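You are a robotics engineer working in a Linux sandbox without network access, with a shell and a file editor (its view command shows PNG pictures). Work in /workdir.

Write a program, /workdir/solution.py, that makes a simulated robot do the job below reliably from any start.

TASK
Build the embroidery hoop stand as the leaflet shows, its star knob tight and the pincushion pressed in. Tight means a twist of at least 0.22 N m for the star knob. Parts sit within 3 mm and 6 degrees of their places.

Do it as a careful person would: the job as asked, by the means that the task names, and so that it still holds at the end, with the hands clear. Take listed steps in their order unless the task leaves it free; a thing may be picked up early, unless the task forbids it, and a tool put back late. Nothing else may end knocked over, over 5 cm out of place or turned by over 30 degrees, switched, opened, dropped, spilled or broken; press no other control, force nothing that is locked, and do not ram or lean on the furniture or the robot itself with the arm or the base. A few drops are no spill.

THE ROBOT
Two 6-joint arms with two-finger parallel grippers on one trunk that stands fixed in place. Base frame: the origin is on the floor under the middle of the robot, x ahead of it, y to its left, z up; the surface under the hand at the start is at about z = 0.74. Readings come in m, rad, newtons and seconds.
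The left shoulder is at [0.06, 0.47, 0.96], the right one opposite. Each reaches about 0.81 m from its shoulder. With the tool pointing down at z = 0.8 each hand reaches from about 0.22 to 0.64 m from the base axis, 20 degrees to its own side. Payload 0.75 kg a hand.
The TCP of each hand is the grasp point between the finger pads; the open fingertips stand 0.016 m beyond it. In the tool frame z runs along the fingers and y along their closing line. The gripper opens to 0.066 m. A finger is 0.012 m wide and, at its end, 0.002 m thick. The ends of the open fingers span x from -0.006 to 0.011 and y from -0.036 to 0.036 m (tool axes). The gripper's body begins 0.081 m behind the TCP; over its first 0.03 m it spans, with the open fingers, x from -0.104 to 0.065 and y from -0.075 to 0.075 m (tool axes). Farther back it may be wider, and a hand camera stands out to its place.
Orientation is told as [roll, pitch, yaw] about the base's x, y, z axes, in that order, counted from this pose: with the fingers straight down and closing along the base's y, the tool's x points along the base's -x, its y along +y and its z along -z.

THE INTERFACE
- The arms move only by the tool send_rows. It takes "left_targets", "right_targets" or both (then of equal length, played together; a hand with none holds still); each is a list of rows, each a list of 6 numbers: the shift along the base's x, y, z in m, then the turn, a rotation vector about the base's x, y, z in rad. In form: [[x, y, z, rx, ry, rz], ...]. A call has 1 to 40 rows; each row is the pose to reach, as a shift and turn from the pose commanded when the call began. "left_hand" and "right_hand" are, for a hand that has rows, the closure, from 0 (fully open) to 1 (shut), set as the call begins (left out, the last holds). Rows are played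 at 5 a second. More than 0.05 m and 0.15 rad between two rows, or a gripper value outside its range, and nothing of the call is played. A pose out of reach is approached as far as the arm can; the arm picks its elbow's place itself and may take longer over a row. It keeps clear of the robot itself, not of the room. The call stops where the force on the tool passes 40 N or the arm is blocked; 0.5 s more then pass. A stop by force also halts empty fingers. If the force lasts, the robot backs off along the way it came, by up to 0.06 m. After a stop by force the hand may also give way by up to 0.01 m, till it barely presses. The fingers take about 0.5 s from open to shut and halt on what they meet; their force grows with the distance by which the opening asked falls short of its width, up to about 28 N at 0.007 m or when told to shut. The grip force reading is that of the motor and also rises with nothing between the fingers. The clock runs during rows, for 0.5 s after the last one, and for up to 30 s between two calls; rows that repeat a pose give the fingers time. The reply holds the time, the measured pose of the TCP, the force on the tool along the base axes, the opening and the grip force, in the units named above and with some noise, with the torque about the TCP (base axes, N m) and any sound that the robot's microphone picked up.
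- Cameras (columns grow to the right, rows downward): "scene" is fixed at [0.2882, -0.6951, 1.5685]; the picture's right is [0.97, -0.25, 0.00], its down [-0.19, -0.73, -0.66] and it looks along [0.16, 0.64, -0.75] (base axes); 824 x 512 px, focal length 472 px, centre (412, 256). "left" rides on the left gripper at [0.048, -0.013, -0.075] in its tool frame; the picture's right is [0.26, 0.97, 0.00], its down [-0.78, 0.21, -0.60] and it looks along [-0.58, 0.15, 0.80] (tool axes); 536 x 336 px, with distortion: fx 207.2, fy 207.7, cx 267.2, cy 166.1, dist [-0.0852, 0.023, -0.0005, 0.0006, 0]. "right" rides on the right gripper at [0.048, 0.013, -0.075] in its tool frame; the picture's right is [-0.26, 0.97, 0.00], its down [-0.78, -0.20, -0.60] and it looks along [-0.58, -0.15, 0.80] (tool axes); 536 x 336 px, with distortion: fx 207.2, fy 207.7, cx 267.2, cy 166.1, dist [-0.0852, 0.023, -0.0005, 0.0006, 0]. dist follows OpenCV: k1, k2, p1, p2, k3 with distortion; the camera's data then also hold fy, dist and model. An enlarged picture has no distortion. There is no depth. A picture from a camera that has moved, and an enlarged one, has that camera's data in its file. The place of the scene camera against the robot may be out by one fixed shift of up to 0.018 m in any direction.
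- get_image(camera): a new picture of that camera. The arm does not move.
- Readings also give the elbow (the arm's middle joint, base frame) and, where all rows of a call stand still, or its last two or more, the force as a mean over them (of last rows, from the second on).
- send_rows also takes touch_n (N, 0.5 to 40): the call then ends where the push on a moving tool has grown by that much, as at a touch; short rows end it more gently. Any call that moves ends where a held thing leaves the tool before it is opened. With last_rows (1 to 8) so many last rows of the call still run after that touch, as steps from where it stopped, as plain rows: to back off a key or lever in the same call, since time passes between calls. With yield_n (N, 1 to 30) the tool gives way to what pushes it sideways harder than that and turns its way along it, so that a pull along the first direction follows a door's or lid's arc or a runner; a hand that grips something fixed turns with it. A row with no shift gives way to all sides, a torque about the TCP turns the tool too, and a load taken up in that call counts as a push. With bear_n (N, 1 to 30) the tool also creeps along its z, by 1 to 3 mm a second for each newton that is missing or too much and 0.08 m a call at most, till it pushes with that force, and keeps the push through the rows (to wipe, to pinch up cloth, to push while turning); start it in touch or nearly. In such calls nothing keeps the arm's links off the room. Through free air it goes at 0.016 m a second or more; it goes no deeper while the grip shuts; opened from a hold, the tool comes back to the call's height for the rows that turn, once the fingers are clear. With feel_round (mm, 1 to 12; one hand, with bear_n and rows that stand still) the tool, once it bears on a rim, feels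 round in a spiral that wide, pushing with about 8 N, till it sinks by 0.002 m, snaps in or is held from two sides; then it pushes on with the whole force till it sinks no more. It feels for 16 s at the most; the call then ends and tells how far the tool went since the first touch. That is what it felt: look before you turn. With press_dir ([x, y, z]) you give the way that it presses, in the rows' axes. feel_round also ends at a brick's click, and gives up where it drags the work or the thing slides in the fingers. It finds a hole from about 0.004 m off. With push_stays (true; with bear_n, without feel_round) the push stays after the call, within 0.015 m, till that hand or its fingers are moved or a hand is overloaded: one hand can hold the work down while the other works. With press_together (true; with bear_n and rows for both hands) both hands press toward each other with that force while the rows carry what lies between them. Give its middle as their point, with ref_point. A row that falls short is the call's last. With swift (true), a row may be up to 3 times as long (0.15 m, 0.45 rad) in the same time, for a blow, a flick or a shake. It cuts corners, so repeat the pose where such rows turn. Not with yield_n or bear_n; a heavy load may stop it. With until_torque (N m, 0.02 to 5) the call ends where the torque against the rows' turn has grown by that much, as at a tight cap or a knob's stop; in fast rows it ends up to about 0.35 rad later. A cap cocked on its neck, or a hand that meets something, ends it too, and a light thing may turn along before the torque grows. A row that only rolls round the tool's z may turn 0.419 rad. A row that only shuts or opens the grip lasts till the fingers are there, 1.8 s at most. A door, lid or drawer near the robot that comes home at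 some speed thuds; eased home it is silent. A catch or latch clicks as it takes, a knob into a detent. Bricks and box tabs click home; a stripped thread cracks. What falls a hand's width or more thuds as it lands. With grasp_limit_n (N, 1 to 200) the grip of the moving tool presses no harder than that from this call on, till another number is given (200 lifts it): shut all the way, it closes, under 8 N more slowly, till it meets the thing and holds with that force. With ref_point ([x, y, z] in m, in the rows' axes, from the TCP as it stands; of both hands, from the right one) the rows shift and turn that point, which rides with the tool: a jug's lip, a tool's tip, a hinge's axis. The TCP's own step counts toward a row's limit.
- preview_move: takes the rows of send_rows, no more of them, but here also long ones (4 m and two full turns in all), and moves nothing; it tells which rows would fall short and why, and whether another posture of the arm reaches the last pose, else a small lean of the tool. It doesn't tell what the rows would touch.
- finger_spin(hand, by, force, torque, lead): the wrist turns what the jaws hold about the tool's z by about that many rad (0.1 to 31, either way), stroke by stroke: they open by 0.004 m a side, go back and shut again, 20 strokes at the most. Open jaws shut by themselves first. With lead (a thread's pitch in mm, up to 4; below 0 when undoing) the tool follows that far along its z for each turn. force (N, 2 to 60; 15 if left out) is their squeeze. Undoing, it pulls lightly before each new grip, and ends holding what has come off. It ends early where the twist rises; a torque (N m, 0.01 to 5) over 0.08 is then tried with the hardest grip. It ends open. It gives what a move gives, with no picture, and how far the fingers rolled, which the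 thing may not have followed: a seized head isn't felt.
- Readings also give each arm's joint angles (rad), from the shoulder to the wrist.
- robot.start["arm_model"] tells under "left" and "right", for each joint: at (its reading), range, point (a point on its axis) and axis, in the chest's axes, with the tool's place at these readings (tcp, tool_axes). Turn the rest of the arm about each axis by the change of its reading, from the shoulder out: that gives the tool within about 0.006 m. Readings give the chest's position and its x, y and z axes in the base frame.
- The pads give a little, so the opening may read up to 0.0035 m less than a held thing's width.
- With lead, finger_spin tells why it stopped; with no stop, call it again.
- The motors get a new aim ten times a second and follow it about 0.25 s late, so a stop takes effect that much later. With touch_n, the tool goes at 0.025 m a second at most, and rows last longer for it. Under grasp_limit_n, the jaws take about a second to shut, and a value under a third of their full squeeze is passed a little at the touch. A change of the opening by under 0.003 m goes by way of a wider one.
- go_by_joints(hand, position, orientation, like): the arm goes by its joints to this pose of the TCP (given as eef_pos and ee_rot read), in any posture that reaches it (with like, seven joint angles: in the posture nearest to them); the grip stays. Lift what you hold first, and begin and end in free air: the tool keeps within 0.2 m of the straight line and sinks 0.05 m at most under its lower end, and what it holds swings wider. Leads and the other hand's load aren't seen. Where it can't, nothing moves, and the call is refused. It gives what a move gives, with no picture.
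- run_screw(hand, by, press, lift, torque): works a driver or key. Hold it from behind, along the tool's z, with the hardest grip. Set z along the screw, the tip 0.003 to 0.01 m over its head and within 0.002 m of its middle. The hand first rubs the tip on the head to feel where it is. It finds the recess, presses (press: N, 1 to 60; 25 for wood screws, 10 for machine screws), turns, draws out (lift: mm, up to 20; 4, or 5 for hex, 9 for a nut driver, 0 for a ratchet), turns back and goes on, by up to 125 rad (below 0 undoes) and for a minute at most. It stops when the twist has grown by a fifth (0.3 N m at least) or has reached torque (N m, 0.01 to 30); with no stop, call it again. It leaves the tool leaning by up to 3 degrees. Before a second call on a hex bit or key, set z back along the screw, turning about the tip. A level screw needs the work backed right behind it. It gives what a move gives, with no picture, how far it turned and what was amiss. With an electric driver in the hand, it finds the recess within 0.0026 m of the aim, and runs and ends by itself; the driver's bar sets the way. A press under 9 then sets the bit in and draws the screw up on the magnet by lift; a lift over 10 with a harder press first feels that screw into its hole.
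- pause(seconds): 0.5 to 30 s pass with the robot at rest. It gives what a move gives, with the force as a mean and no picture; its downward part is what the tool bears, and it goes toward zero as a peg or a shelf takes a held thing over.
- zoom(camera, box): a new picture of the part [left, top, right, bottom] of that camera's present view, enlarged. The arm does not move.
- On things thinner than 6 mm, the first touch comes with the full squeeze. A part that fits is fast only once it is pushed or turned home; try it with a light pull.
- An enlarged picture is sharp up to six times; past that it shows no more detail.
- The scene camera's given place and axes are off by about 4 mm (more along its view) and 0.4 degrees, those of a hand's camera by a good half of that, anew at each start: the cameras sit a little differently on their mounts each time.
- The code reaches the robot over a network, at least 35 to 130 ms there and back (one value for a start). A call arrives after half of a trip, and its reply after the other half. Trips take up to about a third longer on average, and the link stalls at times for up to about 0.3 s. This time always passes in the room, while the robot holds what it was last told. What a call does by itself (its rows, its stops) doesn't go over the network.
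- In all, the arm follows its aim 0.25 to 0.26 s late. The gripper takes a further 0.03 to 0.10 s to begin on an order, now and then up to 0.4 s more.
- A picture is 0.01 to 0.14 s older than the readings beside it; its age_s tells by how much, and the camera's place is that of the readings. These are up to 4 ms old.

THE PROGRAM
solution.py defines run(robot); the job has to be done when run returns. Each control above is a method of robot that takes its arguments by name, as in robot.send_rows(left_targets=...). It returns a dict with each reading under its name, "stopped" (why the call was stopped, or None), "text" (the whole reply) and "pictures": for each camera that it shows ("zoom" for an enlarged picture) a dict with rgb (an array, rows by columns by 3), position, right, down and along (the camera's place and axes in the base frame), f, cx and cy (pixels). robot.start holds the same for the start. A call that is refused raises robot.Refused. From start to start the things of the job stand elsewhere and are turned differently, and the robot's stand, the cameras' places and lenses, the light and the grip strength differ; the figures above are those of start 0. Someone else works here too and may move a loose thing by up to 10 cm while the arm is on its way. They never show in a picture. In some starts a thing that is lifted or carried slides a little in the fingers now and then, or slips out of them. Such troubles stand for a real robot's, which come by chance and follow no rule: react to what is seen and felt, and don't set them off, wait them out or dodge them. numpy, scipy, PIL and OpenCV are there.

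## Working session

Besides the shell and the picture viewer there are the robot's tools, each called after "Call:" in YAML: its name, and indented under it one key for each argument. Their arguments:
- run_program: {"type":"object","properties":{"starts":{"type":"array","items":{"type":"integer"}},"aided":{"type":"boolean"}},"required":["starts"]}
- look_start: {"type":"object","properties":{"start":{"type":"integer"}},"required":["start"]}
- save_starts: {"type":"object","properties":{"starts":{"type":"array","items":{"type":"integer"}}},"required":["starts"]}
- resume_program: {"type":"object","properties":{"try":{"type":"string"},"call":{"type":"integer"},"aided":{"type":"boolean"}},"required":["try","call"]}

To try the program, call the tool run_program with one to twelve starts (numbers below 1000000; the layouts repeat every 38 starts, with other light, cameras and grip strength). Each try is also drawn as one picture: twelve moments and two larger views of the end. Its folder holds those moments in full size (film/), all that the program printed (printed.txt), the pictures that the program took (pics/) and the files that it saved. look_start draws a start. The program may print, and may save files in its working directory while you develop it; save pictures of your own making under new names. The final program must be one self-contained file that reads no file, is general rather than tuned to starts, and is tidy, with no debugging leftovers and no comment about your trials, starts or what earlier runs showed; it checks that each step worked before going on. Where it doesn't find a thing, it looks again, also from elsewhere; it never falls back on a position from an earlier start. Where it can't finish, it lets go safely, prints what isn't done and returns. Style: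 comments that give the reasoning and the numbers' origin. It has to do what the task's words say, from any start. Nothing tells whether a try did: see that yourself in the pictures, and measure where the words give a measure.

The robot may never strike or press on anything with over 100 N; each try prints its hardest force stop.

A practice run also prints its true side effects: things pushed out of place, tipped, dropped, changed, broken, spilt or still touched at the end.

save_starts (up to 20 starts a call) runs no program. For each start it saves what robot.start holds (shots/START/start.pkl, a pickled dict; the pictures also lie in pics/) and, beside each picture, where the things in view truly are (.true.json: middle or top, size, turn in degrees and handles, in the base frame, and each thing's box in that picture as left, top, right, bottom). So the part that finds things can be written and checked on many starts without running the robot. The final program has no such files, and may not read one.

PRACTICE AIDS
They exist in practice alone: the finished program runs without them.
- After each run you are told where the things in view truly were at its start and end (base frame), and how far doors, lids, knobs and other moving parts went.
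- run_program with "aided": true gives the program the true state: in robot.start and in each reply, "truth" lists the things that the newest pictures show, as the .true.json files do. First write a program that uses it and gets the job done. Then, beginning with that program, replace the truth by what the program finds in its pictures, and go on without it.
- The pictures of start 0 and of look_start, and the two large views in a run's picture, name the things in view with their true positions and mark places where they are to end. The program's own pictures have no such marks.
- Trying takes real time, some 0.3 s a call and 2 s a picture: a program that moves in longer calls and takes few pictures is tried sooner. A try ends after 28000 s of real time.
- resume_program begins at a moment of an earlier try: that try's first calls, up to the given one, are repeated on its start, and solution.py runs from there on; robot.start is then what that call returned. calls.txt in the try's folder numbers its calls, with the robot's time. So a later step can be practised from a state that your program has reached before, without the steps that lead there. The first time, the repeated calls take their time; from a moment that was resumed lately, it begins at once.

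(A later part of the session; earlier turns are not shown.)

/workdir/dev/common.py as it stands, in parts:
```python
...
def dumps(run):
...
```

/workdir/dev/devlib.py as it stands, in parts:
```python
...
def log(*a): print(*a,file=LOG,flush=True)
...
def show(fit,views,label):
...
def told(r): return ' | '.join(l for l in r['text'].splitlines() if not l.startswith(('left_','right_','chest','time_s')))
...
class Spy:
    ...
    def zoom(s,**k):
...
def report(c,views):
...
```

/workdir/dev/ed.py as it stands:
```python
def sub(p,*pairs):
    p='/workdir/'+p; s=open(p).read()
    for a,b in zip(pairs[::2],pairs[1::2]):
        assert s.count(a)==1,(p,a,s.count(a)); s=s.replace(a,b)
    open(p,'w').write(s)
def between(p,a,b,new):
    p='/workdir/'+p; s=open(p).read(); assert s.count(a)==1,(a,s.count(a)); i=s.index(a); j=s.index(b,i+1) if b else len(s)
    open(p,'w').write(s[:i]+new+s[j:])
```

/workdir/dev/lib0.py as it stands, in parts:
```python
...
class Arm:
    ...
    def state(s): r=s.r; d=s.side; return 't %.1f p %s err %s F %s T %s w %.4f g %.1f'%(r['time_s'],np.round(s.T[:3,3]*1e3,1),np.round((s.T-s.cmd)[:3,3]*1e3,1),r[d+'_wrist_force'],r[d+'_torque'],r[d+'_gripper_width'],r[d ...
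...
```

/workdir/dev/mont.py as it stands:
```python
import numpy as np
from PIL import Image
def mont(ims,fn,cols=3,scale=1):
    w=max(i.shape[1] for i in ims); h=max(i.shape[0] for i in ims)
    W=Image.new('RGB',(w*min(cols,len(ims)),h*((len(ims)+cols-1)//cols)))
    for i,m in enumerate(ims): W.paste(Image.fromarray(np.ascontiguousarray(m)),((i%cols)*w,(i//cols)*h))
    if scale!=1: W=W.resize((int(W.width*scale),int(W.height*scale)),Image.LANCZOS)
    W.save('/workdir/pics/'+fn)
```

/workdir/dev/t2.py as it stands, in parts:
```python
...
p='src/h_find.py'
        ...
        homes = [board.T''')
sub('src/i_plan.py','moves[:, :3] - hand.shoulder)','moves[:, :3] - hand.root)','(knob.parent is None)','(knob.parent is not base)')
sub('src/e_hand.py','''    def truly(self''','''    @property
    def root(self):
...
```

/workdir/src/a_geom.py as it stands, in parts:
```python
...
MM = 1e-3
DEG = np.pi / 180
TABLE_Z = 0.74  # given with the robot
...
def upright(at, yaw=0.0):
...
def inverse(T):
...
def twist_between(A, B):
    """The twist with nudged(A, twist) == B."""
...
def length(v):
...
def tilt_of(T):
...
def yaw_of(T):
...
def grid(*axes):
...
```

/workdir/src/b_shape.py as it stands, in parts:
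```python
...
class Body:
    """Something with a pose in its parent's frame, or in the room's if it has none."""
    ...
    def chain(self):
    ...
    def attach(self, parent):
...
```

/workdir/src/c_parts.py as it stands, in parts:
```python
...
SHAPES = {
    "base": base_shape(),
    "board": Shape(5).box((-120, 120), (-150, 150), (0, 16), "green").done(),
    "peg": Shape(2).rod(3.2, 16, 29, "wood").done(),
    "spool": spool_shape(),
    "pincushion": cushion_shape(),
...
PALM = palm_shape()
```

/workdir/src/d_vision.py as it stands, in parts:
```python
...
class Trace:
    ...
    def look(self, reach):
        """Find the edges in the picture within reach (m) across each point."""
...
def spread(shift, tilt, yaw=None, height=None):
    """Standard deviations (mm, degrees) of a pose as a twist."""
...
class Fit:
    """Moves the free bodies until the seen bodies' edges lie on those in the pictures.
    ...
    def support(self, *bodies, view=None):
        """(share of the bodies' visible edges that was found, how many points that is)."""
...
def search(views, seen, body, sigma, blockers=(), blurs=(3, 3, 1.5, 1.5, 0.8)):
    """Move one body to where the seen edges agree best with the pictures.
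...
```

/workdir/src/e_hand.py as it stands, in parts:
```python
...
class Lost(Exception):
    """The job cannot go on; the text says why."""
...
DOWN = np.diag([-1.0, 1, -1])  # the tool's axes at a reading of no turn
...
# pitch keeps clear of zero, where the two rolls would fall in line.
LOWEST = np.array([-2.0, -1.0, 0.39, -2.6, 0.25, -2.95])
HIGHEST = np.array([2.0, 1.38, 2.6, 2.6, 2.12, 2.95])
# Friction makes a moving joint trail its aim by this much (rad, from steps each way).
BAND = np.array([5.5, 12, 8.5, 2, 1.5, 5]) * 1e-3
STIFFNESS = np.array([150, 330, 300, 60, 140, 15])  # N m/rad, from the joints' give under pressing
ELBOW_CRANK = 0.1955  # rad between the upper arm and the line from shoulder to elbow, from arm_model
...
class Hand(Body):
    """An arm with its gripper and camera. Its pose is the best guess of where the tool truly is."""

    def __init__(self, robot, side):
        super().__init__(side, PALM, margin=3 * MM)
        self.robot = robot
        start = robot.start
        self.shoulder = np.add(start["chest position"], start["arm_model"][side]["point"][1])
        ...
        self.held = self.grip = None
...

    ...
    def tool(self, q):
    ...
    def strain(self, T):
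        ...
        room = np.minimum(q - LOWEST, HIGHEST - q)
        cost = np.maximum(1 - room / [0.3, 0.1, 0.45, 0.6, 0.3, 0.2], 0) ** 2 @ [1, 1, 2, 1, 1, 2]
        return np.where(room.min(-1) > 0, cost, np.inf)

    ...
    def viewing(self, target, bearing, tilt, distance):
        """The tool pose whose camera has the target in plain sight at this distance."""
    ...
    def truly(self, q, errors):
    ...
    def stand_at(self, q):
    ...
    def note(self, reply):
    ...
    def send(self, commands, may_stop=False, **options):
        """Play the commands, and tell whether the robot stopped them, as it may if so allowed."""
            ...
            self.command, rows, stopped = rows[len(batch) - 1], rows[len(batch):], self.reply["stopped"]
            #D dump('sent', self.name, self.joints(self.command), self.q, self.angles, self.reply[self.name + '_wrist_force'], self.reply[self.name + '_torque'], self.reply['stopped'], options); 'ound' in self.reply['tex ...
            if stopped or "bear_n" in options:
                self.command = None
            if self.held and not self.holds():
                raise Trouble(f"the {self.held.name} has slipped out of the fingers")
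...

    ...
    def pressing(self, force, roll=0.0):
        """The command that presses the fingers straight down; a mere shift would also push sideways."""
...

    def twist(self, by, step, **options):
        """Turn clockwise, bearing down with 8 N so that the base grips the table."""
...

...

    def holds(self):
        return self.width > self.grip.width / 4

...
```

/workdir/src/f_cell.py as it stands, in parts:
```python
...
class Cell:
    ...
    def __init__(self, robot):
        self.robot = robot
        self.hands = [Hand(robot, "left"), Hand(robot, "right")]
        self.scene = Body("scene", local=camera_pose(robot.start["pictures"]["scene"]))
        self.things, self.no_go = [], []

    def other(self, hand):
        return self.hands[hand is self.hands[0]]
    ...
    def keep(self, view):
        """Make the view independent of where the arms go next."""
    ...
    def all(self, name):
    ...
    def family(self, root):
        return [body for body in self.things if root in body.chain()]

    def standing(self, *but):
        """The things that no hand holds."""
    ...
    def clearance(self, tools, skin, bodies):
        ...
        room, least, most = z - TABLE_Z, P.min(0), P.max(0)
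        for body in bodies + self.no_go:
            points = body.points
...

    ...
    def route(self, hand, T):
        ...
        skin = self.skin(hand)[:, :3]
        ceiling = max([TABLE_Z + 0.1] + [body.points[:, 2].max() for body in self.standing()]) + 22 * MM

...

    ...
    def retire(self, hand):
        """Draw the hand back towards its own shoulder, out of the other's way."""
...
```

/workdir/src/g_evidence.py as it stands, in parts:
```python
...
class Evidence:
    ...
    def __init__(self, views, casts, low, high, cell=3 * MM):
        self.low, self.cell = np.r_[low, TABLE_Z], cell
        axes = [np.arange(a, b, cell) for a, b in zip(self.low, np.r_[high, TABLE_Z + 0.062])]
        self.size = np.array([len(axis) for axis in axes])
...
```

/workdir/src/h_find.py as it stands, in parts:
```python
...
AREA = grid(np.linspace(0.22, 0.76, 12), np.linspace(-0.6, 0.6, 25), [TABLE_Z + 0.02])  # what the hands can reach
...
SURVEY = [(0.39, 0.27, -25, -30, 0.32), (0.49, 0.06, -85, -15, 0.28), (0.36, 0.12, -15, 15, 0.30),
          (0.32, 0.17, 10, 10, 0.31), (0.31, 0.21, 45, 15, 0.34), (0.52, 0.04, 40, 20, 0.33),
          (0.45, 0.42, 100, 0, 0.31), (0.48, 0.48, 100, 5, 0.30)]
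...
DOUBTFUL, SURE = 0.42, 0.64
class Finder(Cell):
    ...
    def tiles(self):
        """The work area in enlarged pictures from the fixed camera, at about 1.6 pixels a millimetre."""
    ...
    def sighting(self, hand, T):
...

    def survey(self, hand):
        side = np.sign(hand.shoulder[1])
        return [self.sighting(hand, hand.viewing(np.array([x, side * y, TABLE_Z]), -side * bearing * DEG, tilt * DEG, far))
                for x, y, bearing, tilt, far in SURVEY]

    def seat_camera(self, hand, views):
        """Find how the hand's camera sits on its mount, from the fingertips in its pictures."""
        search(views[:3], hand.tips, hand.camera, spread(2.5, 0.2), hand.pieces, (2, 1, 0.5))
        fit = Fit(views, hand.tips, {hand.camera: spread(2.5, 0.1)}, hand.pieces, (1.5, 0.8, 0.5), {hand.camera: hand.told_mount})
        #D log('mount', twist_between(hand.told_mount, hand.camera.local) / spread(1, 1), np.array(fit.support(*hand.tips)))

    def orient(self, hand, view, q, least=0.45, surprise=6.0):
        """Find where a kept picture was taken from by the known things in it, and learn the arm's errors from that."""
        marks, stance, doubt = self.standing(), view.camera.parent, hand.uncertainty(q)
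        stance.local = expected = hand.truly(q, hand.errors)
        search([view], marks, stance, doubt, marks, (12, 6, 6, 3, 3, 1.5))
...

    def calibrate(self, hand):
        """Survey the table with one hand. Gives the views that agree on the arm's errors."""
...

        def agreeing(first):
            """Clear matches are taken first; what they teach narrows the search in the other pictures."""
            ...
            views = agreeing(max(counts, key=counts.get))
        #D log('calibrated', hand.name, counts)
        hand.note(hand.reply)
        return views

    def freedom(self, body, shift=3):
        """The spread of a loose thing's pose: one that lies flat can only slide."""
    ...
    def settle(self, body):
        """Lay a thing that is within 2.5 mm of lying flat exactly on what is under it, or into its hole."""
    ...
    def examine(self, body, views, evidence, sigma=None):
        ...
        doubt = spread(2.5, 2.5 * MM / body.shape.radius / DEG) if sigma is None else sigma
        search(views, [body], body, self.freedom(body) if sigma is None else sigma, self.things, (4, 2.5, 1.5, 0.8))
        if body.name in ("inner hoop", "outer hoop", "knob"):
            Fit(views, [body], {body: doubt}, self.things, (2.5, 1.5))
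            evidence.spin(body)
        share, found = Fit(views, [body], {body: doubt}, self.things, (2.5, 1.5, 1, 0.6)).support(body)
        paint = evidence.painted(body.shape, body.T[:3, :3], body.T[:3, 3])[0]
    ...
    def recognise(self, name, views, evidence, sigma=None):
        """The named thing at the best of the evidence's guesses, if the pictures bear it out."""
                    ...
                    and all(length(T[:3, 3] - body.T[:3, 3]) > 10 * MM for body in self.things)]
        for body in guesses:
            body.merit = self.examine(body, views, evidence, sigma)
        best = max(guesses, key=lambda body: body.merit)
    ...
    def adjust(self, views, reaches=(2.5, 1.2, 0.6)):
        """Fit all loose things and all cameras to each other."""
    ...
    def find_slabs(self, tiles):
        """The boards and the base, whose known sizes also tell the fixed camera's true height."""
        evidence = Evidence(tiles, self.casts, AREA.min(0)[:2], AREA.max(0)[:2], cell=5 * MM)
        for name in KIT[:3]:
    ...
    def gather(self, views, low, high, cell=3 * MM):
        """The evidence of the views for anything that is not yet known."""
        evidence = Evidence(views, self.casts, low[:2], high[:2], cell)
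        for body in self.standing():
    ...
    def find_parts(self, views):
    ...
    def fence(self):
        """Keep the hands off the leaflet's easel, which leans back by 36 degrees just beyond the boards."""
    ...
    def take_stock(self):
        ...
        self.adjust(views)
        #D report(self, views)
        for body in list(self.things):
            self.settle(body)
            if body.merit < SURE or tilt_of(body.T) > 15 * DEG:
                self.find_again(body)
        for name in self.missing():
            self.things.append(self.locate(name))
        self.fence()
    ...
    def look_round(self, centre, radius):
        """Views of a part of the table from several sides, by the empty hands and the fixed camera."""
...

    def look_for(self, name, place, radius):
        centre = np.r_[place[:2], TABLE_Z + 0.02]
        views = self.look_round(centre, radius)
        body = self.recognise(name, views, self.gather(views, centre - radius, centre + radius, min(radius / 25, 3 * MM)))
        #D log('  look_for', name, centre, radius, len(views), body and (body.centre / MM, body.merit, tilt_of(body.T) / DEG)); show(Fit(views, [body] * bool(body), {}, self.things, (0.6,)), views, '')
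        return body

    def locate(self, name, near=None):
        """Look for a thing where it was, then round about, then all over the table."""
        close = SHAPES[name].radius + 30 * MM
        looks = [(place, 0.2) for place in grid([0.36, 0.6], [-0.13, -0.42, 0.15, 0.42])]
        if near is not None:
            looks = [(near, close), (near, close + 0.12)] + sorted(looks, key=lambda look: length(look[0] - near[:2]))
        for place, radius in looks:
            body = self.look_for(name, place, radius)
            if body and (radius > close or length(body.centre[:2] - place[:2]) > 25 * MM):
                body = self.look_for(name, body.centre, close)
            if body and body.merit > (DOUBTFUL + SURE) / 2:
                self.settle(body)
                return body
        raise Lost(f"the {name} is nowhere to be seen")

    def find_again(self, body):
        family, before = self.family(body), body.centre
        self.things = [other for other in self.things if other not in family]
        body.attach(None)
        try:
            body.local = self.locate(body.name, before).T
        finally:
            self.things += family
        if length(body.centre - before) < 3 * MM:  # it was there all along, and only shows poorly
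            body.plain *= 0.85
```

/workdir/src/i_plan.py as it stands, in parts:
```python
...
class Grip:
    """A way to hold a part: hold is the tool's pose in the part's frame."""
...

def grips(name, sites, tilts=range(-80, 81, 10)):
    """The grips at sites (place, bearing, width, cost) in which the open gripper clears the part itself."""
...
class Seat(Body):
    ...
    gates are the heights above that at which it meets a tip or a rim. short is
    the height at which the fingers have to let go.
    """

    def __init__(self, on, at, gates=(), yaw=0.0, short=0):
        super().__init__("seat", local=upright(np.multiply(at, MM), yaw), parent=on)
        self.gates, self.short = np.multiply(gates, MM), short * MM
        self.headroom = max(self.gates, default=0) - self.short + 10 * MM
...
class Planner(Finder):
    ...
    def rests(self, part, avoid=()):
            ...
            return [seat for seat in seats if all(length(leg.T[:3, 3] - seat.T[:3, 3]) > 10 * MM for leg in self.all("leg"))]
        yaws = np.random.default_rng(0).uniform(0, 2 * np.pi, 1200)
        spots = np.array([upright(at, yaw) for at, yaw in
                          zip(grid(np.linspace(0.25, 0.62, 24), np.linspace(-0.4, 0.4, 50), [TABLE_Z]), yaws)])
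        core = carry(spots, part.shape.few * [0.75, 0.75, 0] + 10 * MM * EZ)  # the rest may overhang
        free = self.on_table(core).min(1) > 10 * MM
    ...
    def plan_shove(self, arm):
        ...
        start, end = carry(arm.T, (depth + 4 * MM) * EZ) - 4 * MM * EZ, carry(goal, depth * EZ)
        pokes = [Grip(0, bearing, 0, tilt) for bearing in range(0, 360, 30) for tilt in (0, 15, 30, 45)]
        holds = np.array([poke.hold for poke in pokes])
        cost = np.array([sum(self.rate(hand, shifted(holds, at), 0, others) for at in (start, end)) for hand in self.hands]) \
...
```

View /workdir/shots/3/pics/000_scene.png

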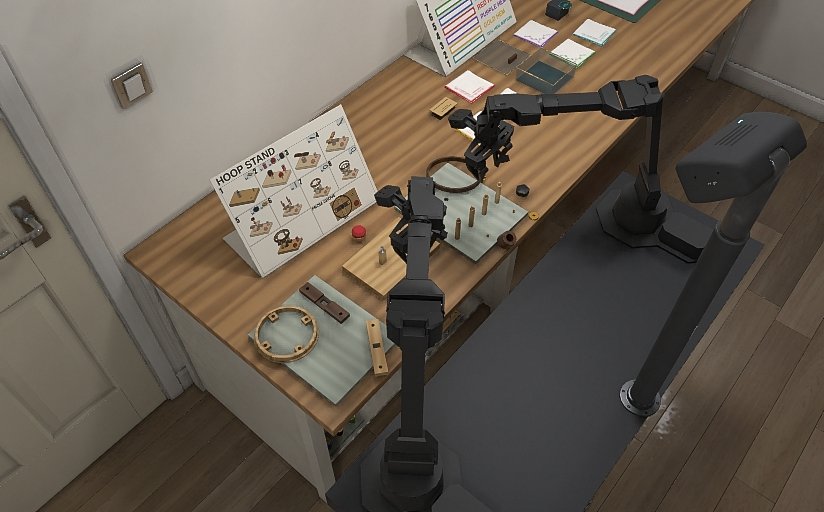

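```bash
cd /workdir/dev; ls ../runs/020_start18/pics | head -8; cat ../runs/020_start18/pics/$(ls ../runs/020_start18/pics | grep zoom.json | head -1); echo; cat fake.py; python -c "
import pickle; s=pickle.load(open('/workdir/shots/3/start.pkl','rb')); print(s['arm_model']['left']['range'])
from PIL import Image; import glob
print({Image.open(f).size for f in glob.glob('/workdir/runs/020_start18/pics/*zoom.png')})"; ls ../runs; df -h /workdir | tail -1; python l.py 020_start18 'orient|calib|STOCK' | head -34
```

```text
000_left.json
000_left.png
000_right.json
000_right.png
000_scene.json
000_scene.png
006_zoom.json
006_zoom.png
{"position": [0.2836, -0.7694, 1.4402], "right": [0.9731, -0.2306, 0.0], "down": [-0.1442, -0.6084, -0.7805], "along": [0.18, 0.7594, -0.6252], "f": 1674.7, "cx": 456.6, "cy": 422.8, "age_s": 0.026}
from common import *
class Fake:
    def __init__(s,start):
        s.d=pickle.load(open(f'/workdir/runs/015_start{start}/d.pkl','rb')); s.start=s.d['start']
        tr={}
        for ts in [s.d['truth0']]+[x['truth'] or [] for x in s.d['pics']]:
            for t in ts:
                if t['name'] in KIND: tr[t['name'],round(t['centre'][1]/.03) if t['name']=='hoop leg' else 0]=t
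        s.truth=list(tr.values())
    def views(s,c):
        tiles=[View(x['pic'],c.scene) for x in s.d['pics'] if x['tag']=='tile']
        hv={h:[(View(x['pic'],h.camera),camera_pose(x['pic'])@inverse(h.told_mount)) for x in s.d['pics'] if x['cam']==h.name] for h in c.hands}
        for h,r in zip(c.hands,s.d['pics'][0]['reads']): h.place_at(r)
        return tiles,hv
[[-3.05433, 3.05433], [-1.81514, 1.22173], [0.0, 0.0], [0.03491, 3.10669], [-3.05433, 3.05433], [-1.8326, 2.19911], [-3.05433, 3.05433]]
{(536, 332), (824, 512)}
001_start0
003_start0
004_start0
005_start18
006_start13
006_start18
007_start16
007_start2
008_start16
009_start16
010_start16
010_start2
011_start16
012_start13
013_start18
014_start18
015_start0
015_start1
015_start10
015_start11
015_start12
015_start14
015_start17
015_start3
015_start5
015_start6
015_start7
015_start9
016_start10
016_start18
016_start19
016_start4
017_start18
017_start4
018_start18
018_start2
018_start4
019_start10
019_start15
019_start18
019_start19
019_start2
019_start4
020_start0
020_start1
020_start12
020_start18
020_start19
020_start2
020_start4
020_start5
020_start6
020_start9
/dev/vda        252G  3.2G   78G   4% /
 orient left .8 79 [-16.5 27.1 -6.5 -.1 -3.4 -4.7] [18.9 21.3 21.7 2.6 3.9 2.9]
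 orient left .8 137 [4.2 -10.6 .3 .7 -.1 .3] [7.8 4.9 4 1.4 1.3 .5]
 orient left .8 141 [-4 -2.8 5.7 0 .7 -.3] [4.8 6.1 4.5 .8 .7 .7]
 orient left .7 79 [-1.2 .4 -1.8 .8 .5 .1] [1.8 2 1.9 .5 .5 .4]
 orient left .7 120 [-3.2 -3.7 .1 .2 -.2 .1] [1.9 2.1 2 .5 .6 .4]
 orient left .6 125 [-2.6 -6.8 4.8 .4 .1 .3] [1.6 1.9 1.4 .5 .4 .4]
 orient left .7 125 [-5.3 -8.9 -.8 .5 -1.5 0] [2.1 2.7 1.9 .6 .5 .4]
 orient left .6 104 [-1.7 -12.8 -3.5 .3 -1.1 -.1] [2.2 2.8 2.3 .6 .5 .4]
 orient left .6 125 [-2.6 -6.8 4.8 .4 .1 .3] [1.6 1.9 1.4 .5 .4 .4]
 orient left .7 125 [-5.3 -8.9 -.8 .5 -1.5 0] [2.1 2.7 1.9 .6 .5 .4]
 orient left .6 104 [-1.7 -12.8 -3.5 .3 -1.1 -.1] [2.2 2.8 2.3 .6 .5 .4]
 orient left .7 79 [-10.8 17.8 2.3 1.3 -2.8 -6.1] [19.4 20.3 19.6 3.6 2.7 3.1]
 orient left .7 120 [.1 3.1 3.7 .3 -.6 0] [4.3 4 4.1 1 1.1 .5]
 orient left .6 126 [2.4 .1 2.2 .2 0 .3] [3.2 3.9 4.6 .6 .7 .4]
 orient left .7 125 [-3.6 -2.2 -5.7 -.2 -.9 0] [4.1 5.3 4.6 1 1.1 .4]
 orient left .6 104 [-.5 -2.4 -5 -.3 0 -.1] [2.3 1.8 2.4 .4 .5 .4]
 orient left .8 78 [-5.4 7.5 .8 -1.5 -1.5 .2] [3.6 3.9 3 .8 .8 .6]
 orient left .8 137 [9.4 -8.5 -2.1 1.4 0 .3] [2.7 2.1 2.4 .5 .5 .4]
 orient left .8 141 [1 -4.7 -.7 .6 0 .2] [1.8 1.9 2.1 .5 .5 .4]
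 orient left .6 126 [-.4 -3.4 1.1 -.1 .3 .2] [1.6 1.9 1.5 .4 .4 .4]
 orient left .6 104 [1.3 -4.2 -6.1 -.2 .3 -.1] [1.8 1.5 1.8 .4 .4 .4]
 orient left .8 137 [7.4 -7.3 -1.8 1.2 -.1 .3] [2.2 1.8 1.6 .4 .4 .4]
 orient left .7 125 [-10.9 18.5 -3.6 2.7 -1.9 -5.7] [19.5 21.5 21.8 2.2 3.9 3.1]
 orient left .6 104 [1.2 -2.5 -5 -.2 .3 -.2] [3.2 2.2 2.8 .5 .6 .5]
 orient left .8 78 [-4.7 12.4 -.1 -1 -1.2 .1] [8 7.1 4.5 1.8 1.7 .8]
 orient left .8 137 [6.1 -9.4 -2.2 1.5 .7 .2] [6 2.9 3.1 .7 .8 .4]
 orient left .8 141 [-2.4 -8.2 4 1 0 .1] [6.5 5.8 4.2 1.1 .9 .6]
 orient left .7 79 [-1.1 2 .8 0 0 .1] [1.5 1.8 2.1 .5 .4 .4]
 orient left .7 120 [-.6 3.5 2.7 -.5 .1 -.1] [1.6 1.8 2.2 .5 .5 .4]
 orient left .6 125 [-.3 -3.3 1.3 -.1 .3 .2] [1.6 1.9 1.5 .4 .4 .4]
 orient left .6 105 [2.2 -3.8 -5.5 -.3 .1 0] [2 1.6 1.8 .4 .5 .4]
 orient left .8 137 [7.9 -5.7 -1.6 1.1 -.1 .3] [2.2 1.9 1.7 .4 .5 .4]
 orient left .6 125 [-.6 -3.2 1.1 -.1 .3 .2] [1.6 1.8 1.4 .4 .4 .4]
calibrated left {0: 5 3: 6 6: 7}
```

```bash
cd /workdir/dev; cat > replay.py <<'E'
"""Offline replay of a run's recorded readings and pictures (commands are ignored)."""
from common import *
import json,resource
from PIL import Image
class End(Exception): pass
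class Replay:
    class Refused(Exception): pass
    def __init__(s,run):
        s.dir=f'/workdir/runs/{run}'; s.start=pickle.load(open(f'/workdir/shots/{int(run.split("start")[1])}/start.pkl','rb'))
        s.r=dict(s.start,stopped=None,text=''); s.calls=s.t=0
        sent=iter([d for d in dumps(run) if d[0]=='sent']); s.state={}; s.shots=[]
        for l in open(s.dir+'/calls.txt'):
            n,t,_,what=l.split()[:4]
            if what=='send_rows':
                d=next(sent,None)
                if d: s.state[d[1]]=d
            if what=='zoom': s.shots.append((int(n),dict(s.state)))
    def sync(s):
        s.r=dict(s.r)
        for h in s.hands:
            d=s.shots[0][1].get(h.name)
            if d is None: continue
            T=h.tool(d[3]); q=d[3]; g=1 if h.name=='right' else -1
            s.r[h.name+'_eef_pos']=T[:3,3]; s.r[h.name+'_ee_rot']=Rotation.from_matrix(T[:3,:3]@DOWN).as_euler('xyz')
            s.r[h.name+'_joint angles']=[g*q[0],q[1]-.1955,0,q[2]+.1955,g*q[3],q[4],g*q[5]]
        return s.r
    def send_rows(s,**k): return s.sync()
    go_by_joints=send_rows
    def zoom(s,**k):
        n=s.shots.pop(0)[0]; p=json.load(open(f'{s.dir}/pics/{n:03d}_zoom.json')); p['rgb']=np.array(Image.open(f'{s.dir}/pics/{n:03d}_zoom.png').convert('RGB'))
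        return dict(pictures=dict(zoom=p))
class C(Builder):
    def find_again(s,b): print('  again',b.name,'%.2f tilt %.0f'%(b.merit,tilt_of(b.T)/DEG))
    def locate(s,n,*a): print('  MISSING',n); raise End
def mem(): return resource.getrusage(resource.RUSAGE_SELF).ru_maxrss//1024
def stock(run):
    r=Replay(run); c=C(r); r.hands=c.hands
    try: c.take_stock()
    except End: pass
    return c
if __name__=='__main__':
    for run in sys.argv[1:]:
        if run=='-v': continue
        t=time.time(); c=stock(run); print(run,'cpu %.0f mem'%(time.time()-t),mem())
        for h in c.hands: print(h.name,h.errors.round(1))
E
OMP_NUM_THREADS=1 python replay.py 020_start18 -v | grep -v 'guess\|orient'
```

```text
Traceback (most recent call last):
  File "/workdir/dev/replay.py", line 44, in <module>
    t=time.time(); c=stock(run); print(run,'cpu %.0f mem'%(time.time()-t),mem())
                     ~~~~~^^^^^
  File "/workdir/dev/replay.py", line 38, in stock
    try: c.take_stock()
         ~~~~~~~~~~~~^^
  File "/workdir/src/h_find.py", line 210, in take_stock
    views = [self.keep(view) for view in self.tiles()]
                                         ~~~~~~~~~~^^
  File "/workdir/src/h_find.py", line 36, in tiles
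    views.append(View(self.robot.zoom(camera="scene", box=box)["pictures"]["zoom"], self.scene))
                      ~~~~~~~~~~~~~~~^^^^^^^^^^^^^^^^^^^^^^^^^
  File "/workdir/dev/replay.py", line 30, in zoom
    n=s.shots.pop(0)[0]; p=json.load(open(f'{s.dir}/pics/{n:03d}_zoom.json')); p['rgb']=np.array(Image.open(f'{s.dir}/pics/{n:03d}_zoom.png').convert('RGB'))
                                     ~~~~^^^^^^^^^^^^^^^^^^^^^^^^^^^^^^^^^^^
FileNotFoundError: [Errno 2] No such file or directory: '/workdir/runs/020_start18/pics/005_zoom.json'
```

```bash
cd /workdir/dev; sed -i 's/n=s.shots.pop(0)\[0\];/n=s.shots.pop(0)[0]+1;/' replay.py; OMP_NUM_THREADS=1 python replay.py 020_start18 -v 2>&1| grep -v 'guess\|orient'; ls ../runs/020_start18/pics | grep -c zoom.png;  grep -c zoom ../runs/020_start18/calls.txt
```

```text
Traceback (most recent call last):
  File "/workdir/dev/replay.py", line 44, in <module>
    t=time.time(); c=stock(run); print(run,'cpu %.0f mem'%(time.time()-t),mem())
                     ~~~~~^^^^^
  File "/workdir/dev/replay.py", line 38, in stock
    try: c.take_stock()
         ~~~~~~~~~~~~^^
  File "/workdir/src/h_find.py", line 214, in take_stock
    views += self.calibrate(hand)
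             ~~~~~~~~~~~~~~^^^^^^
  File "/workdir/src/h_find.py", line 69, in calibrate
    sightings = self.survey(hand)
  File "/workdir/src/h_find.py", line 45, in survey
    return [self.sighting(hand, hand.viewing(np.array([x, side * y, TABLE_Z]), -side * bearing * DEG, tilt * DEG, far))
            ~~~~~~~~~~~~~^^^^^^^^^^^^^^^^^^^^^^^^^^^^^^^^^^^^^^^^^^^^^^^^^^^^^^^^^^^^^^^^^^^^^^^^^^^^^^^^^^^^^^^^^^^^^^
  File "/workdir/src/h_find.py", line 41, in sighting
    return self.snap(hand.camera), hand.q
           ~~~~~~~~~^^^^^^^^^^^^^
  File "/workdir/src/f_cell.py", line 52, in snap
    return View(self.robot.zoom(camera=camera.name, box=box)["pictures"]["zoom"], camera)
                ~~~~~~~~~~~~~~~^^^^^^^^^^^^^^^^^^^^^^^^^^^^^
  File "/workdir/dev/replay.py", line 30, in zoom
    n=s.shots.pop(0)[0]+1; p=json.load(open(f'{s.dir}/pics/{n:03d}_zoom.json')); p['rgb']=np.array(Image.open(f'{s.dir}/pics/{n:03d}_zoom.png').convert('RGB'))
                                       ~~~~^^^^^^^^^^^^^^^^^^^^^^^^^^^^^^^^^^^
FileNotFoundError: [Errno 2] No such file or directory: '/workdir/runs/020_start18/pics/013_zoom.json'
191
191
```

```bash
cd /workdir/dev; python - <<'E'
from ed import *
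sub('dev/replay.py',"n=s.shots.pop(0)[0]+1;","s.shots.pop(0); n=s.files.pop(0);","s.state={}; s.shots=[]","s.state={}; s.shots=[]; s.files=sorted(int(os.path.basename(f).split('_')[0]) for f in glob.glob(s.dir+'/pics/*zoom.png'))")
E
OMP_NUM_THREADS=1 python replay.py 020_start18 -v 2>&1| grep -v 'guess\|orient'
```

```text
mount [-2.37  0.9   3.14 -0.07 -0.    0.1 ] [  0.82 288.33]
calibrated left {0: 5, 3: 6, 6: 7}
mount [-0.05  0.13 -5.16 -0.04 -0.02  0.09] [  0.83 258.85]
calibrated right {0: 8}
020_start18 cpu 36 mem 592
left [-0.4  0.3 -0.2  1.5 -0.4  1.7 -1.4  1.2 -0.8 -1.1 -0.6 -0.4  1.2 -0.5 -0.3  0.5  0.8  0.  -0.4 -0.3 -0.1  1.1]
right [ 0.  -0.2 -0.1  0.2 -0.4  1.2 -0.9  0.9  0.8  0.2  0.9  0.2  0.3  1.5 -0.1 -0.1  0.6 -0.1  0.1  0.2 -0.1  0.5]
```

```bash
cd /workdir/dev; python - <<'E'
from ed import *
between('src/h_find.py',"    def survey(self, hand):","    def seat_camera(",'''    def survey(self, hand):
        """Views of the work area by one hand, each with the joints' readings."""
        side = np.sign(hand.shoulder[1])
        tools = [hand.viewing(np.array([x, side * y, TABLE_Z]), -side * bearing * DEG, tilt * DEG, distance)
                 for x, y, bearing, tilt, distance in SURVEY]
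        sightings = [self.sighting(hand, tool) for tool in tools]
        self.retire(hand)
        self.seat_camera(hand, [view for view, _ in sightings])
        for view, q in sightings:
            hand.stand_at(q)
            self.keep(view)
        hand.note(hand.reply)
        return sightings

''')
between('src/h_find.py',"    def calibrate(self, hand):","        def agreeing(first):",'''    def calibrate(self, hand, sightings):
        """Learn an arm's errors from its survey. Gives the views that agree on them."""

''')
sub('src/h_find.py','''        #D log('calibrated', hand.name, counts)
        hand.note(hand.reply)
''','''        #D log('calibrated', hand.name, counts, 'rms', np.sqrt(np.mean([(twist_between(hand.truly(q, hand.errors), v.camera.parent.T) / spread(1, 1)) ** 2 for v, q in sightings if v in views], 0)))
        hand.note(hand.reply)
''')
between('src/h_find.py',"        views = [self.keep(view) for view in self.tiles()]","        #D report(self",'''        tiles = [self.keep(view) for view in self.tiles()]
        self.find_slabs(tiles)
        self.fence()
        surveys = {hand: self.survey(hand) for hand in self.hands}

        def aligned():
            return tiles + [view for hand in self.hands for view in self.calibrate(hand, surveys[hand])]

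        # The things tell where the cameras were, and the cameras where the things are: go to and fro.
        views = aligned()
        self.adjust(views)
        self.find_parts(views)
        for _ in range(2):
            self.adjust(views)
            views = aligned()
''')
E
for s in 18 1; do OMP_NUM_THREADS=1 python replay.py 020_start$s -v 2>&1| grep -v 'guess\|orient\|mount' > /tmp/r$s & done; wait; cat /tmp/r18 /tmp/r1
```

```text
calibrated left {0: 5, 3: 6, 6: 7} rms [1.3  1.72 2.08 0.23 0.3  0.09]
calibrated right {0: 8} rms [1.5  1.31 1.86 0.25 0.21 0.14]
calibrated left {0: 8} rms [0.54 0.59 0.79 0.11 0.16 0.07]
calibrated right {0: 8} rms [0.89 0.83 0.57 0.17 0.13 0.06]
calibrated left {0: 8} rms [0.51 0.51 0.8  0.11 0.15 0.07]
calibrated right {0: 8} rms [0.86 0.78 0.59 0.17 0.12 0.06]
020_start18 cpu 45 mem 596
left [-0.4  0.1  0.   1.5 -0.5  1.6 -1.1  1.1 -0.4 -0.  -0.9  0.3  0.1 -0.7 -0.4  0.3  0.8  0.3 -0.  -0.2 -0.6 -0. ]
right [-0.1 -0.3 -0.   0.2 -0.4  1.1 -1.   1.3  0.1  0.3  0.7  0.1  0.1  0.2  0.1 -0.   0.6 -0.   0.1  0.1 -0.2  0.2]
calibrated left {0: 8} rms [1.34 2.2  2.1  0.48 0.22 0.22]
calibrated right {0: 8} rms [0.8  0.62 0.79 0.09 0.2  0.1 ]
calibrated left {0: 8} rms [0.93 0.8  0.41 0.11 0.12 0.09]
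calibrated right {0: 8} rms [0.33 0.39 0.34 0.1  0.12 0.06]
calibrated left {0: 8} rms [0.89 0.78 0.37 0.11 0.12 0.1 ]
calibrated right {0: 8} rms [0.33 0.45 0.38 0.11 0.13 0.06]
020_start1 cpu 44 mem 655
left [-0.1 -0.3  0.1  0.3  1.8 -0.6  0.2  0.7  0.2  0.2  0.8  0.  -0.  -0.  -0.2  0.  -0.3  0.   0.1 -0.1 -0.3  0. ]
right [-0.3  0.   0.1  0.6  1.   0.4 -0.1  0.6  0.1  0.2 -0.5 -0.  -0.   0.6  0.1  0.1  0.2 -0.  -0.1 -0.1 -0.1  0.4]
```

```bash
cd /workdir/dev; python - <<'E'
from ed import *
# --- hand
sub('src/e_hand.py',
'''LOWEST = np.array([-2.0, -1.0, 0.39, -2.6, 0.25, -2.95])
HIGHEST = np.array([2.0, 1.38, 2.6, 2.6, 2.12, 2.95])''','''LOWEST = np.array([-2.0, -1.0, 0.39, -2.6, 0.17, -2.95])
HIGHEST = np.array([2.0, 1.405, 2.6, 2.6, 2.12, 2.95])''',
'[0.3, 0.1, 0.45, 0.6, 0.3, 0.2], 0) ** 2 @ [1, 1, 2, 1, 1, 2]','[0.3, 0.12, 0.45, 0.6, 0.38, 0.2], 0) ** 2 @ [1, 2, 2, 1, 2, 2]',
'60, 140, 15])','60, 140, 21])',
'''    def __init__(self, robot, side):
        super().__init__(side, PALM, margin=3 * MM)
        self.robot = robot
''','''    def __init__(self, robot, side, pair):
        super().__init__(side, PALM, margin=3 * MM)
        self.robot, self.pair = robot, pair
''',
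'''; 'ound' in self.reply['text'] and log('   HEARD', told(self.reply))
            if stopped or "bear_n" in options:
                self.command = None
''','''; told(self.reply) and log('   TOLD', told(self.reply))
            if stopped or "bear_n" in options:  # the robot then resets the commands of both arms
                for hand in self.pair:
                    hand.command = None
''')
between('src/e_hand.py','    def twist(self, by, step','    def holds(self)','''    def twist(self, by, force, **options):
        """Turn clockwise while bearing down, so that the base grips the table."""
        rolls = np.linspace(0, by, int(by / 0.14) + 2)
        return self.send([self.pressing(force, roll) for roll in rolls], may_stop=True, **options)

    def torque(self):
        """What resists a clockwise turn, the wrist's own friction included."""
        return -self.tool(self.q)[:3, 2] @ self.reply[self.name + "_torque"]

''')
# --- cell
sub('src/f_cell.py','''        self.hands = [Hand(robot, "left"), Hand(robot, "right")]
''','''        self.hands = []
        self.hands += [Hand(robot, side, self.hands) for side in ("left", "right")]
''','''        self.things, self.no_go = [], []
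''','''        self.things, self.no_go = [], []
        self.astray = []  # a thing that is being looked for and what it carries, where they last were
''','for body in bodies + self.no_go:','for body in bodies + self.no_go + self.astray:',
'for body in self.standing()]) + 22 * MM','for body in self.standing() + self.astray]) + 22 * MM',
'''        return [body for body in self.things if root in body.chain()]
''','''        """A thing, followed by all that it carries."""
        return [root] + [body for body in self.things if root in body.chain()[1:]]
''')
# --- evidence, finding
sub('src/g_evidence.py','zip(self.low, np.r_[high, TABLE_Z + 0.062])]','zip(self.low, np.maximum(high, [-1, -1, TABLE_Z + 0.062]))]',
'np.r_[low, TABLE_Z], cell','np.r_[low[:2], TABLE_Z], cell')
sub('src/h_find.py','AREA.min(0)[:2], AREA.max(0)[:2], cell=5 * MM','AREA.min(0), AREA.max(0), cell=5 * MM','low[:2], high[:2], cell)','low, high, cell)',
'''        search(views, [body], body, self.freedom(body) if sigma is None else sigma, self.things, (4, 2.5, 1.5, 0.8))
''','''        seen = [body] + [Body(part.name, part.shape, inverse(self.astray[0].T) @ part.T, body) for part in self.astray[1:]]
        blockers = self.things + seen
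        search(views, seen, body, self.freedom(body) if sigma is None else sigma, blockers, (4, 2.5, 1.5, 0.8))
''','Fit(views, [body], {body: doubt}, self.things, (2.5, 1.5))','Fit(views, seen, {body: doubt}, blockers, (2.5, 1.5))',
'Fit(views, [body], {body: doubt}, self.things, (2.5, 1.5, 1, 0.6)).support(body)','Fit(views, seen, {body: doubt}, blockers, (2.5, 1.5, 1, 0.6)).support(*seen)',
'''        for body in guesses:
            body.merit''','''        guesses += [Body(name, body.shape, body.T) for body in self.astray[:1]]
        for body in guesses:
            body.merit''')
between('src/h_find.py','    def look_for(self',None,'''    def look_for(self, name, place, radius):
        centre = np.maximum(place, [-1, -1, TABLE_Z + 0.02])
        views, half = self.look_round(centre, radius), np.array([radius, radius, 0.04])
        body = self.recognise(name, views, self.gather(views, centre - half, centre + half, min(radius / 25, 3 * MM)))
        #D log('  look_for', name, centre, radius, len(views), body and (body.centre / MM, body.merit, tilt_of(body.T) / DEG)); show(Fit(views, [body] * bool(body), {}, self.things, (0.6,)), views, '')
        return body

    def locate(self, name, near=None):
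        """Look for a thing where it was, then round about (it may be moved by 0.1 m), then all over the table."""
        close, finds = SHAPES[name].radius + 30 * MM, []
        looks = [(place, 0.2) for place in grid([0.36, 0.6], [-0.13, -0.42, 0.15, 0.42], [TABLE_Z])]
        if near is not None:
            looks.sort(key=lambda look: length(look[0] - near))
            looks = [(near, close), (near * [1, 1, 0], close + 0.12)] + looks
        for place, radius in looks:
            body = self.look_for(name, place, radius)
            if body and (radius > close or length(body.centre - place) > 25 * MM):
                body = self.look_for(name, body.centre, close)
            if body is None:
                continue
            # A thing that shows poorly is taken once a wider look has turned up nothing better.
            if body.merit > (DOUBTFUL + SURE) / 2 or any(length(body.centre - find) < 4 * MM for find in finds):
                self.settle(body)
                return body
            finds.append(body.centre)
        raise Lost(f"the {name} is nowhere to be seen")

    def find_again(self, body):
        self.astray, before = self.family(body), body.centre
        self.things = [other for other in self.things if other not in self.astray]
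        try:
            found = self.locate(body.name, before)
        finally:
            self.things, self.astray = self.things + self.astray, []
        carrier, body.parent, body.local = body.parent, None, found.T
        if length(body.centre - before) < 4 * MM:  # it was there all along, and only shows poorly
            body.plain *= 0.85
            body.attach(carrier)

''')
sub('src/h_find.py','''            if body.merit < SURE or tilt_of(body.T) > 15 * DEG:
                self.find_again(body)
''','''            if body.merit < SURE or tilt_of(body.T) > 15 * DEG:
                self.things.remove(body)
                self.things.append(self.locate(body.name, body.centre))
''')
# --- planning
sub('src/i_plan.py','def grips(name, sites, tilts=range(-80, 81, 10)):','def grips(name, sites, tilts=(*range(-80, 81, 10), -55, -45, 45, 55)):',
'''        yaws = np.random.default_rng(0).uniform(0, 2 * np.pi, 1200)
        spots = np.array([upright(at, yaw) for at, yaw in
                          zip(grid(np.linspace(0.25, 0.62, 24), np.linspace(-0.4, 0.4, 50), [TABLE_Z]), yaws)])
''','''        places = grid(np.linspace(0.25, 0.62, 24), np.linspace(-0.55, 0.55, 68), [TABLE_Z] * (3 if part.name in FOLDS else 1))
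        yaws = np.random.default_rng(0).integers(8, size=len(places)) * 45 * DEG + yaw_of(self.all("board")[0].T)
        spots = np.array(list(map(upright, places, yaws)))
''',
'''        pokes = [Grip(0, bearing, 0, tilt) for bearing in range(0, 360, 30) for tilt in (0, 15, 30, 45)]
''','''        along = yaw_of(arm.T) / DEG + 90 * (arm.name == "pale arm")  # the tips only fit along the slot's long side
        pokes = [Grip(0, along + side + skew, 0, tilt, abs(skew) / 20)
                 for side in (0, 180) for skew in (-25, 0, 25) for tilt in (-30, -15, 0, 15, 30, 45)]
''',
'''    the height at which the fingers have to let go.
    """

    def __init__(self, on, at, gates=(), yaw=0.0, short=0):''','''    the height at which the fingers have to let go, and slack how high it may
    come to rest.
    """

    def __init__(self, on, at, gates=(), yaw=0.0, short=0, slack=2):''',
'self.gates, self.short = np.multiply(gates, MM), short * MM','self.gates, self.short, self.slack = np.multiply(gates, MM), short * MM, slack * MM')
E
cat ed.py; python - <<'E'
import pickle; s=pickle.load(open('/workdir/shots/3/start.pkl','rb')); print(s['text'][:900])
E
grep -h -A3 'felt' /workdir/runs/020*/log.txt | grep -v 'watch\|peck\|felt\|approach\|--' | head -3 | cut -c1-400
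```

```text
def sub(p,*pairs):
    p='/workdir/'+p; s=open(p).read()
    for a,b in zip(pairs[::2],pairs[1::2]):
        assert s.count(a)==1,(p,a,s.count(a)); s=s.replace(a,b)
    open(p,'w').write(s)
def between(p,a,b,new):
    p='/workdir/'+p; s=open(p).read(); assert s.count(a)==1,(a,s.count(a)); i=s.index(a); j=s.index(b,i+1) if b else len(s)
    open(p,'w').write(s[:i]+new+s[j:])
time_s: 0.0
left_eef_pos: [0.335, 0.1144, 1.0268]
left_ee_rot: [0.018, 0.012, 0.0]
left_wrist_force: [-0.2, 0.1, 0.3]
left_torque: [0.05, 0.05, -0.03]
left_gripper_width: 0.0659
left_gripper_force: 0.0
left_joint angles: [0.913, 0.332, 0.0, 1.23, 0.0, 1.6, 0.911]
left_elbow: [0.1547, 0.349, 1.2229]
right_eef_pos: [0.3705, -0.1925, 1.0296]
right_ee_rot: [-0.012, 0.016, 0.005]
right_wrist_force: [0.0, -0.5, 0.1]
right_torque: [0.02, -0.03, -0.07]
right_gripper_width: 0.066
right_gripper_force: 0.1
right_joint angles: [0.728, 0.209, 0.0, 1.401, 0.003, 1.552, 0.723]
right_elbow: [0.149, -0.3873, 1.242]
chest position: [0.0, 0.0, 0.9602]
chest axes: [[1.0, 0.0004, 0.0], [-0.0004, 1.0, 0.0], [0.0, 0.0, 1.0]]
```

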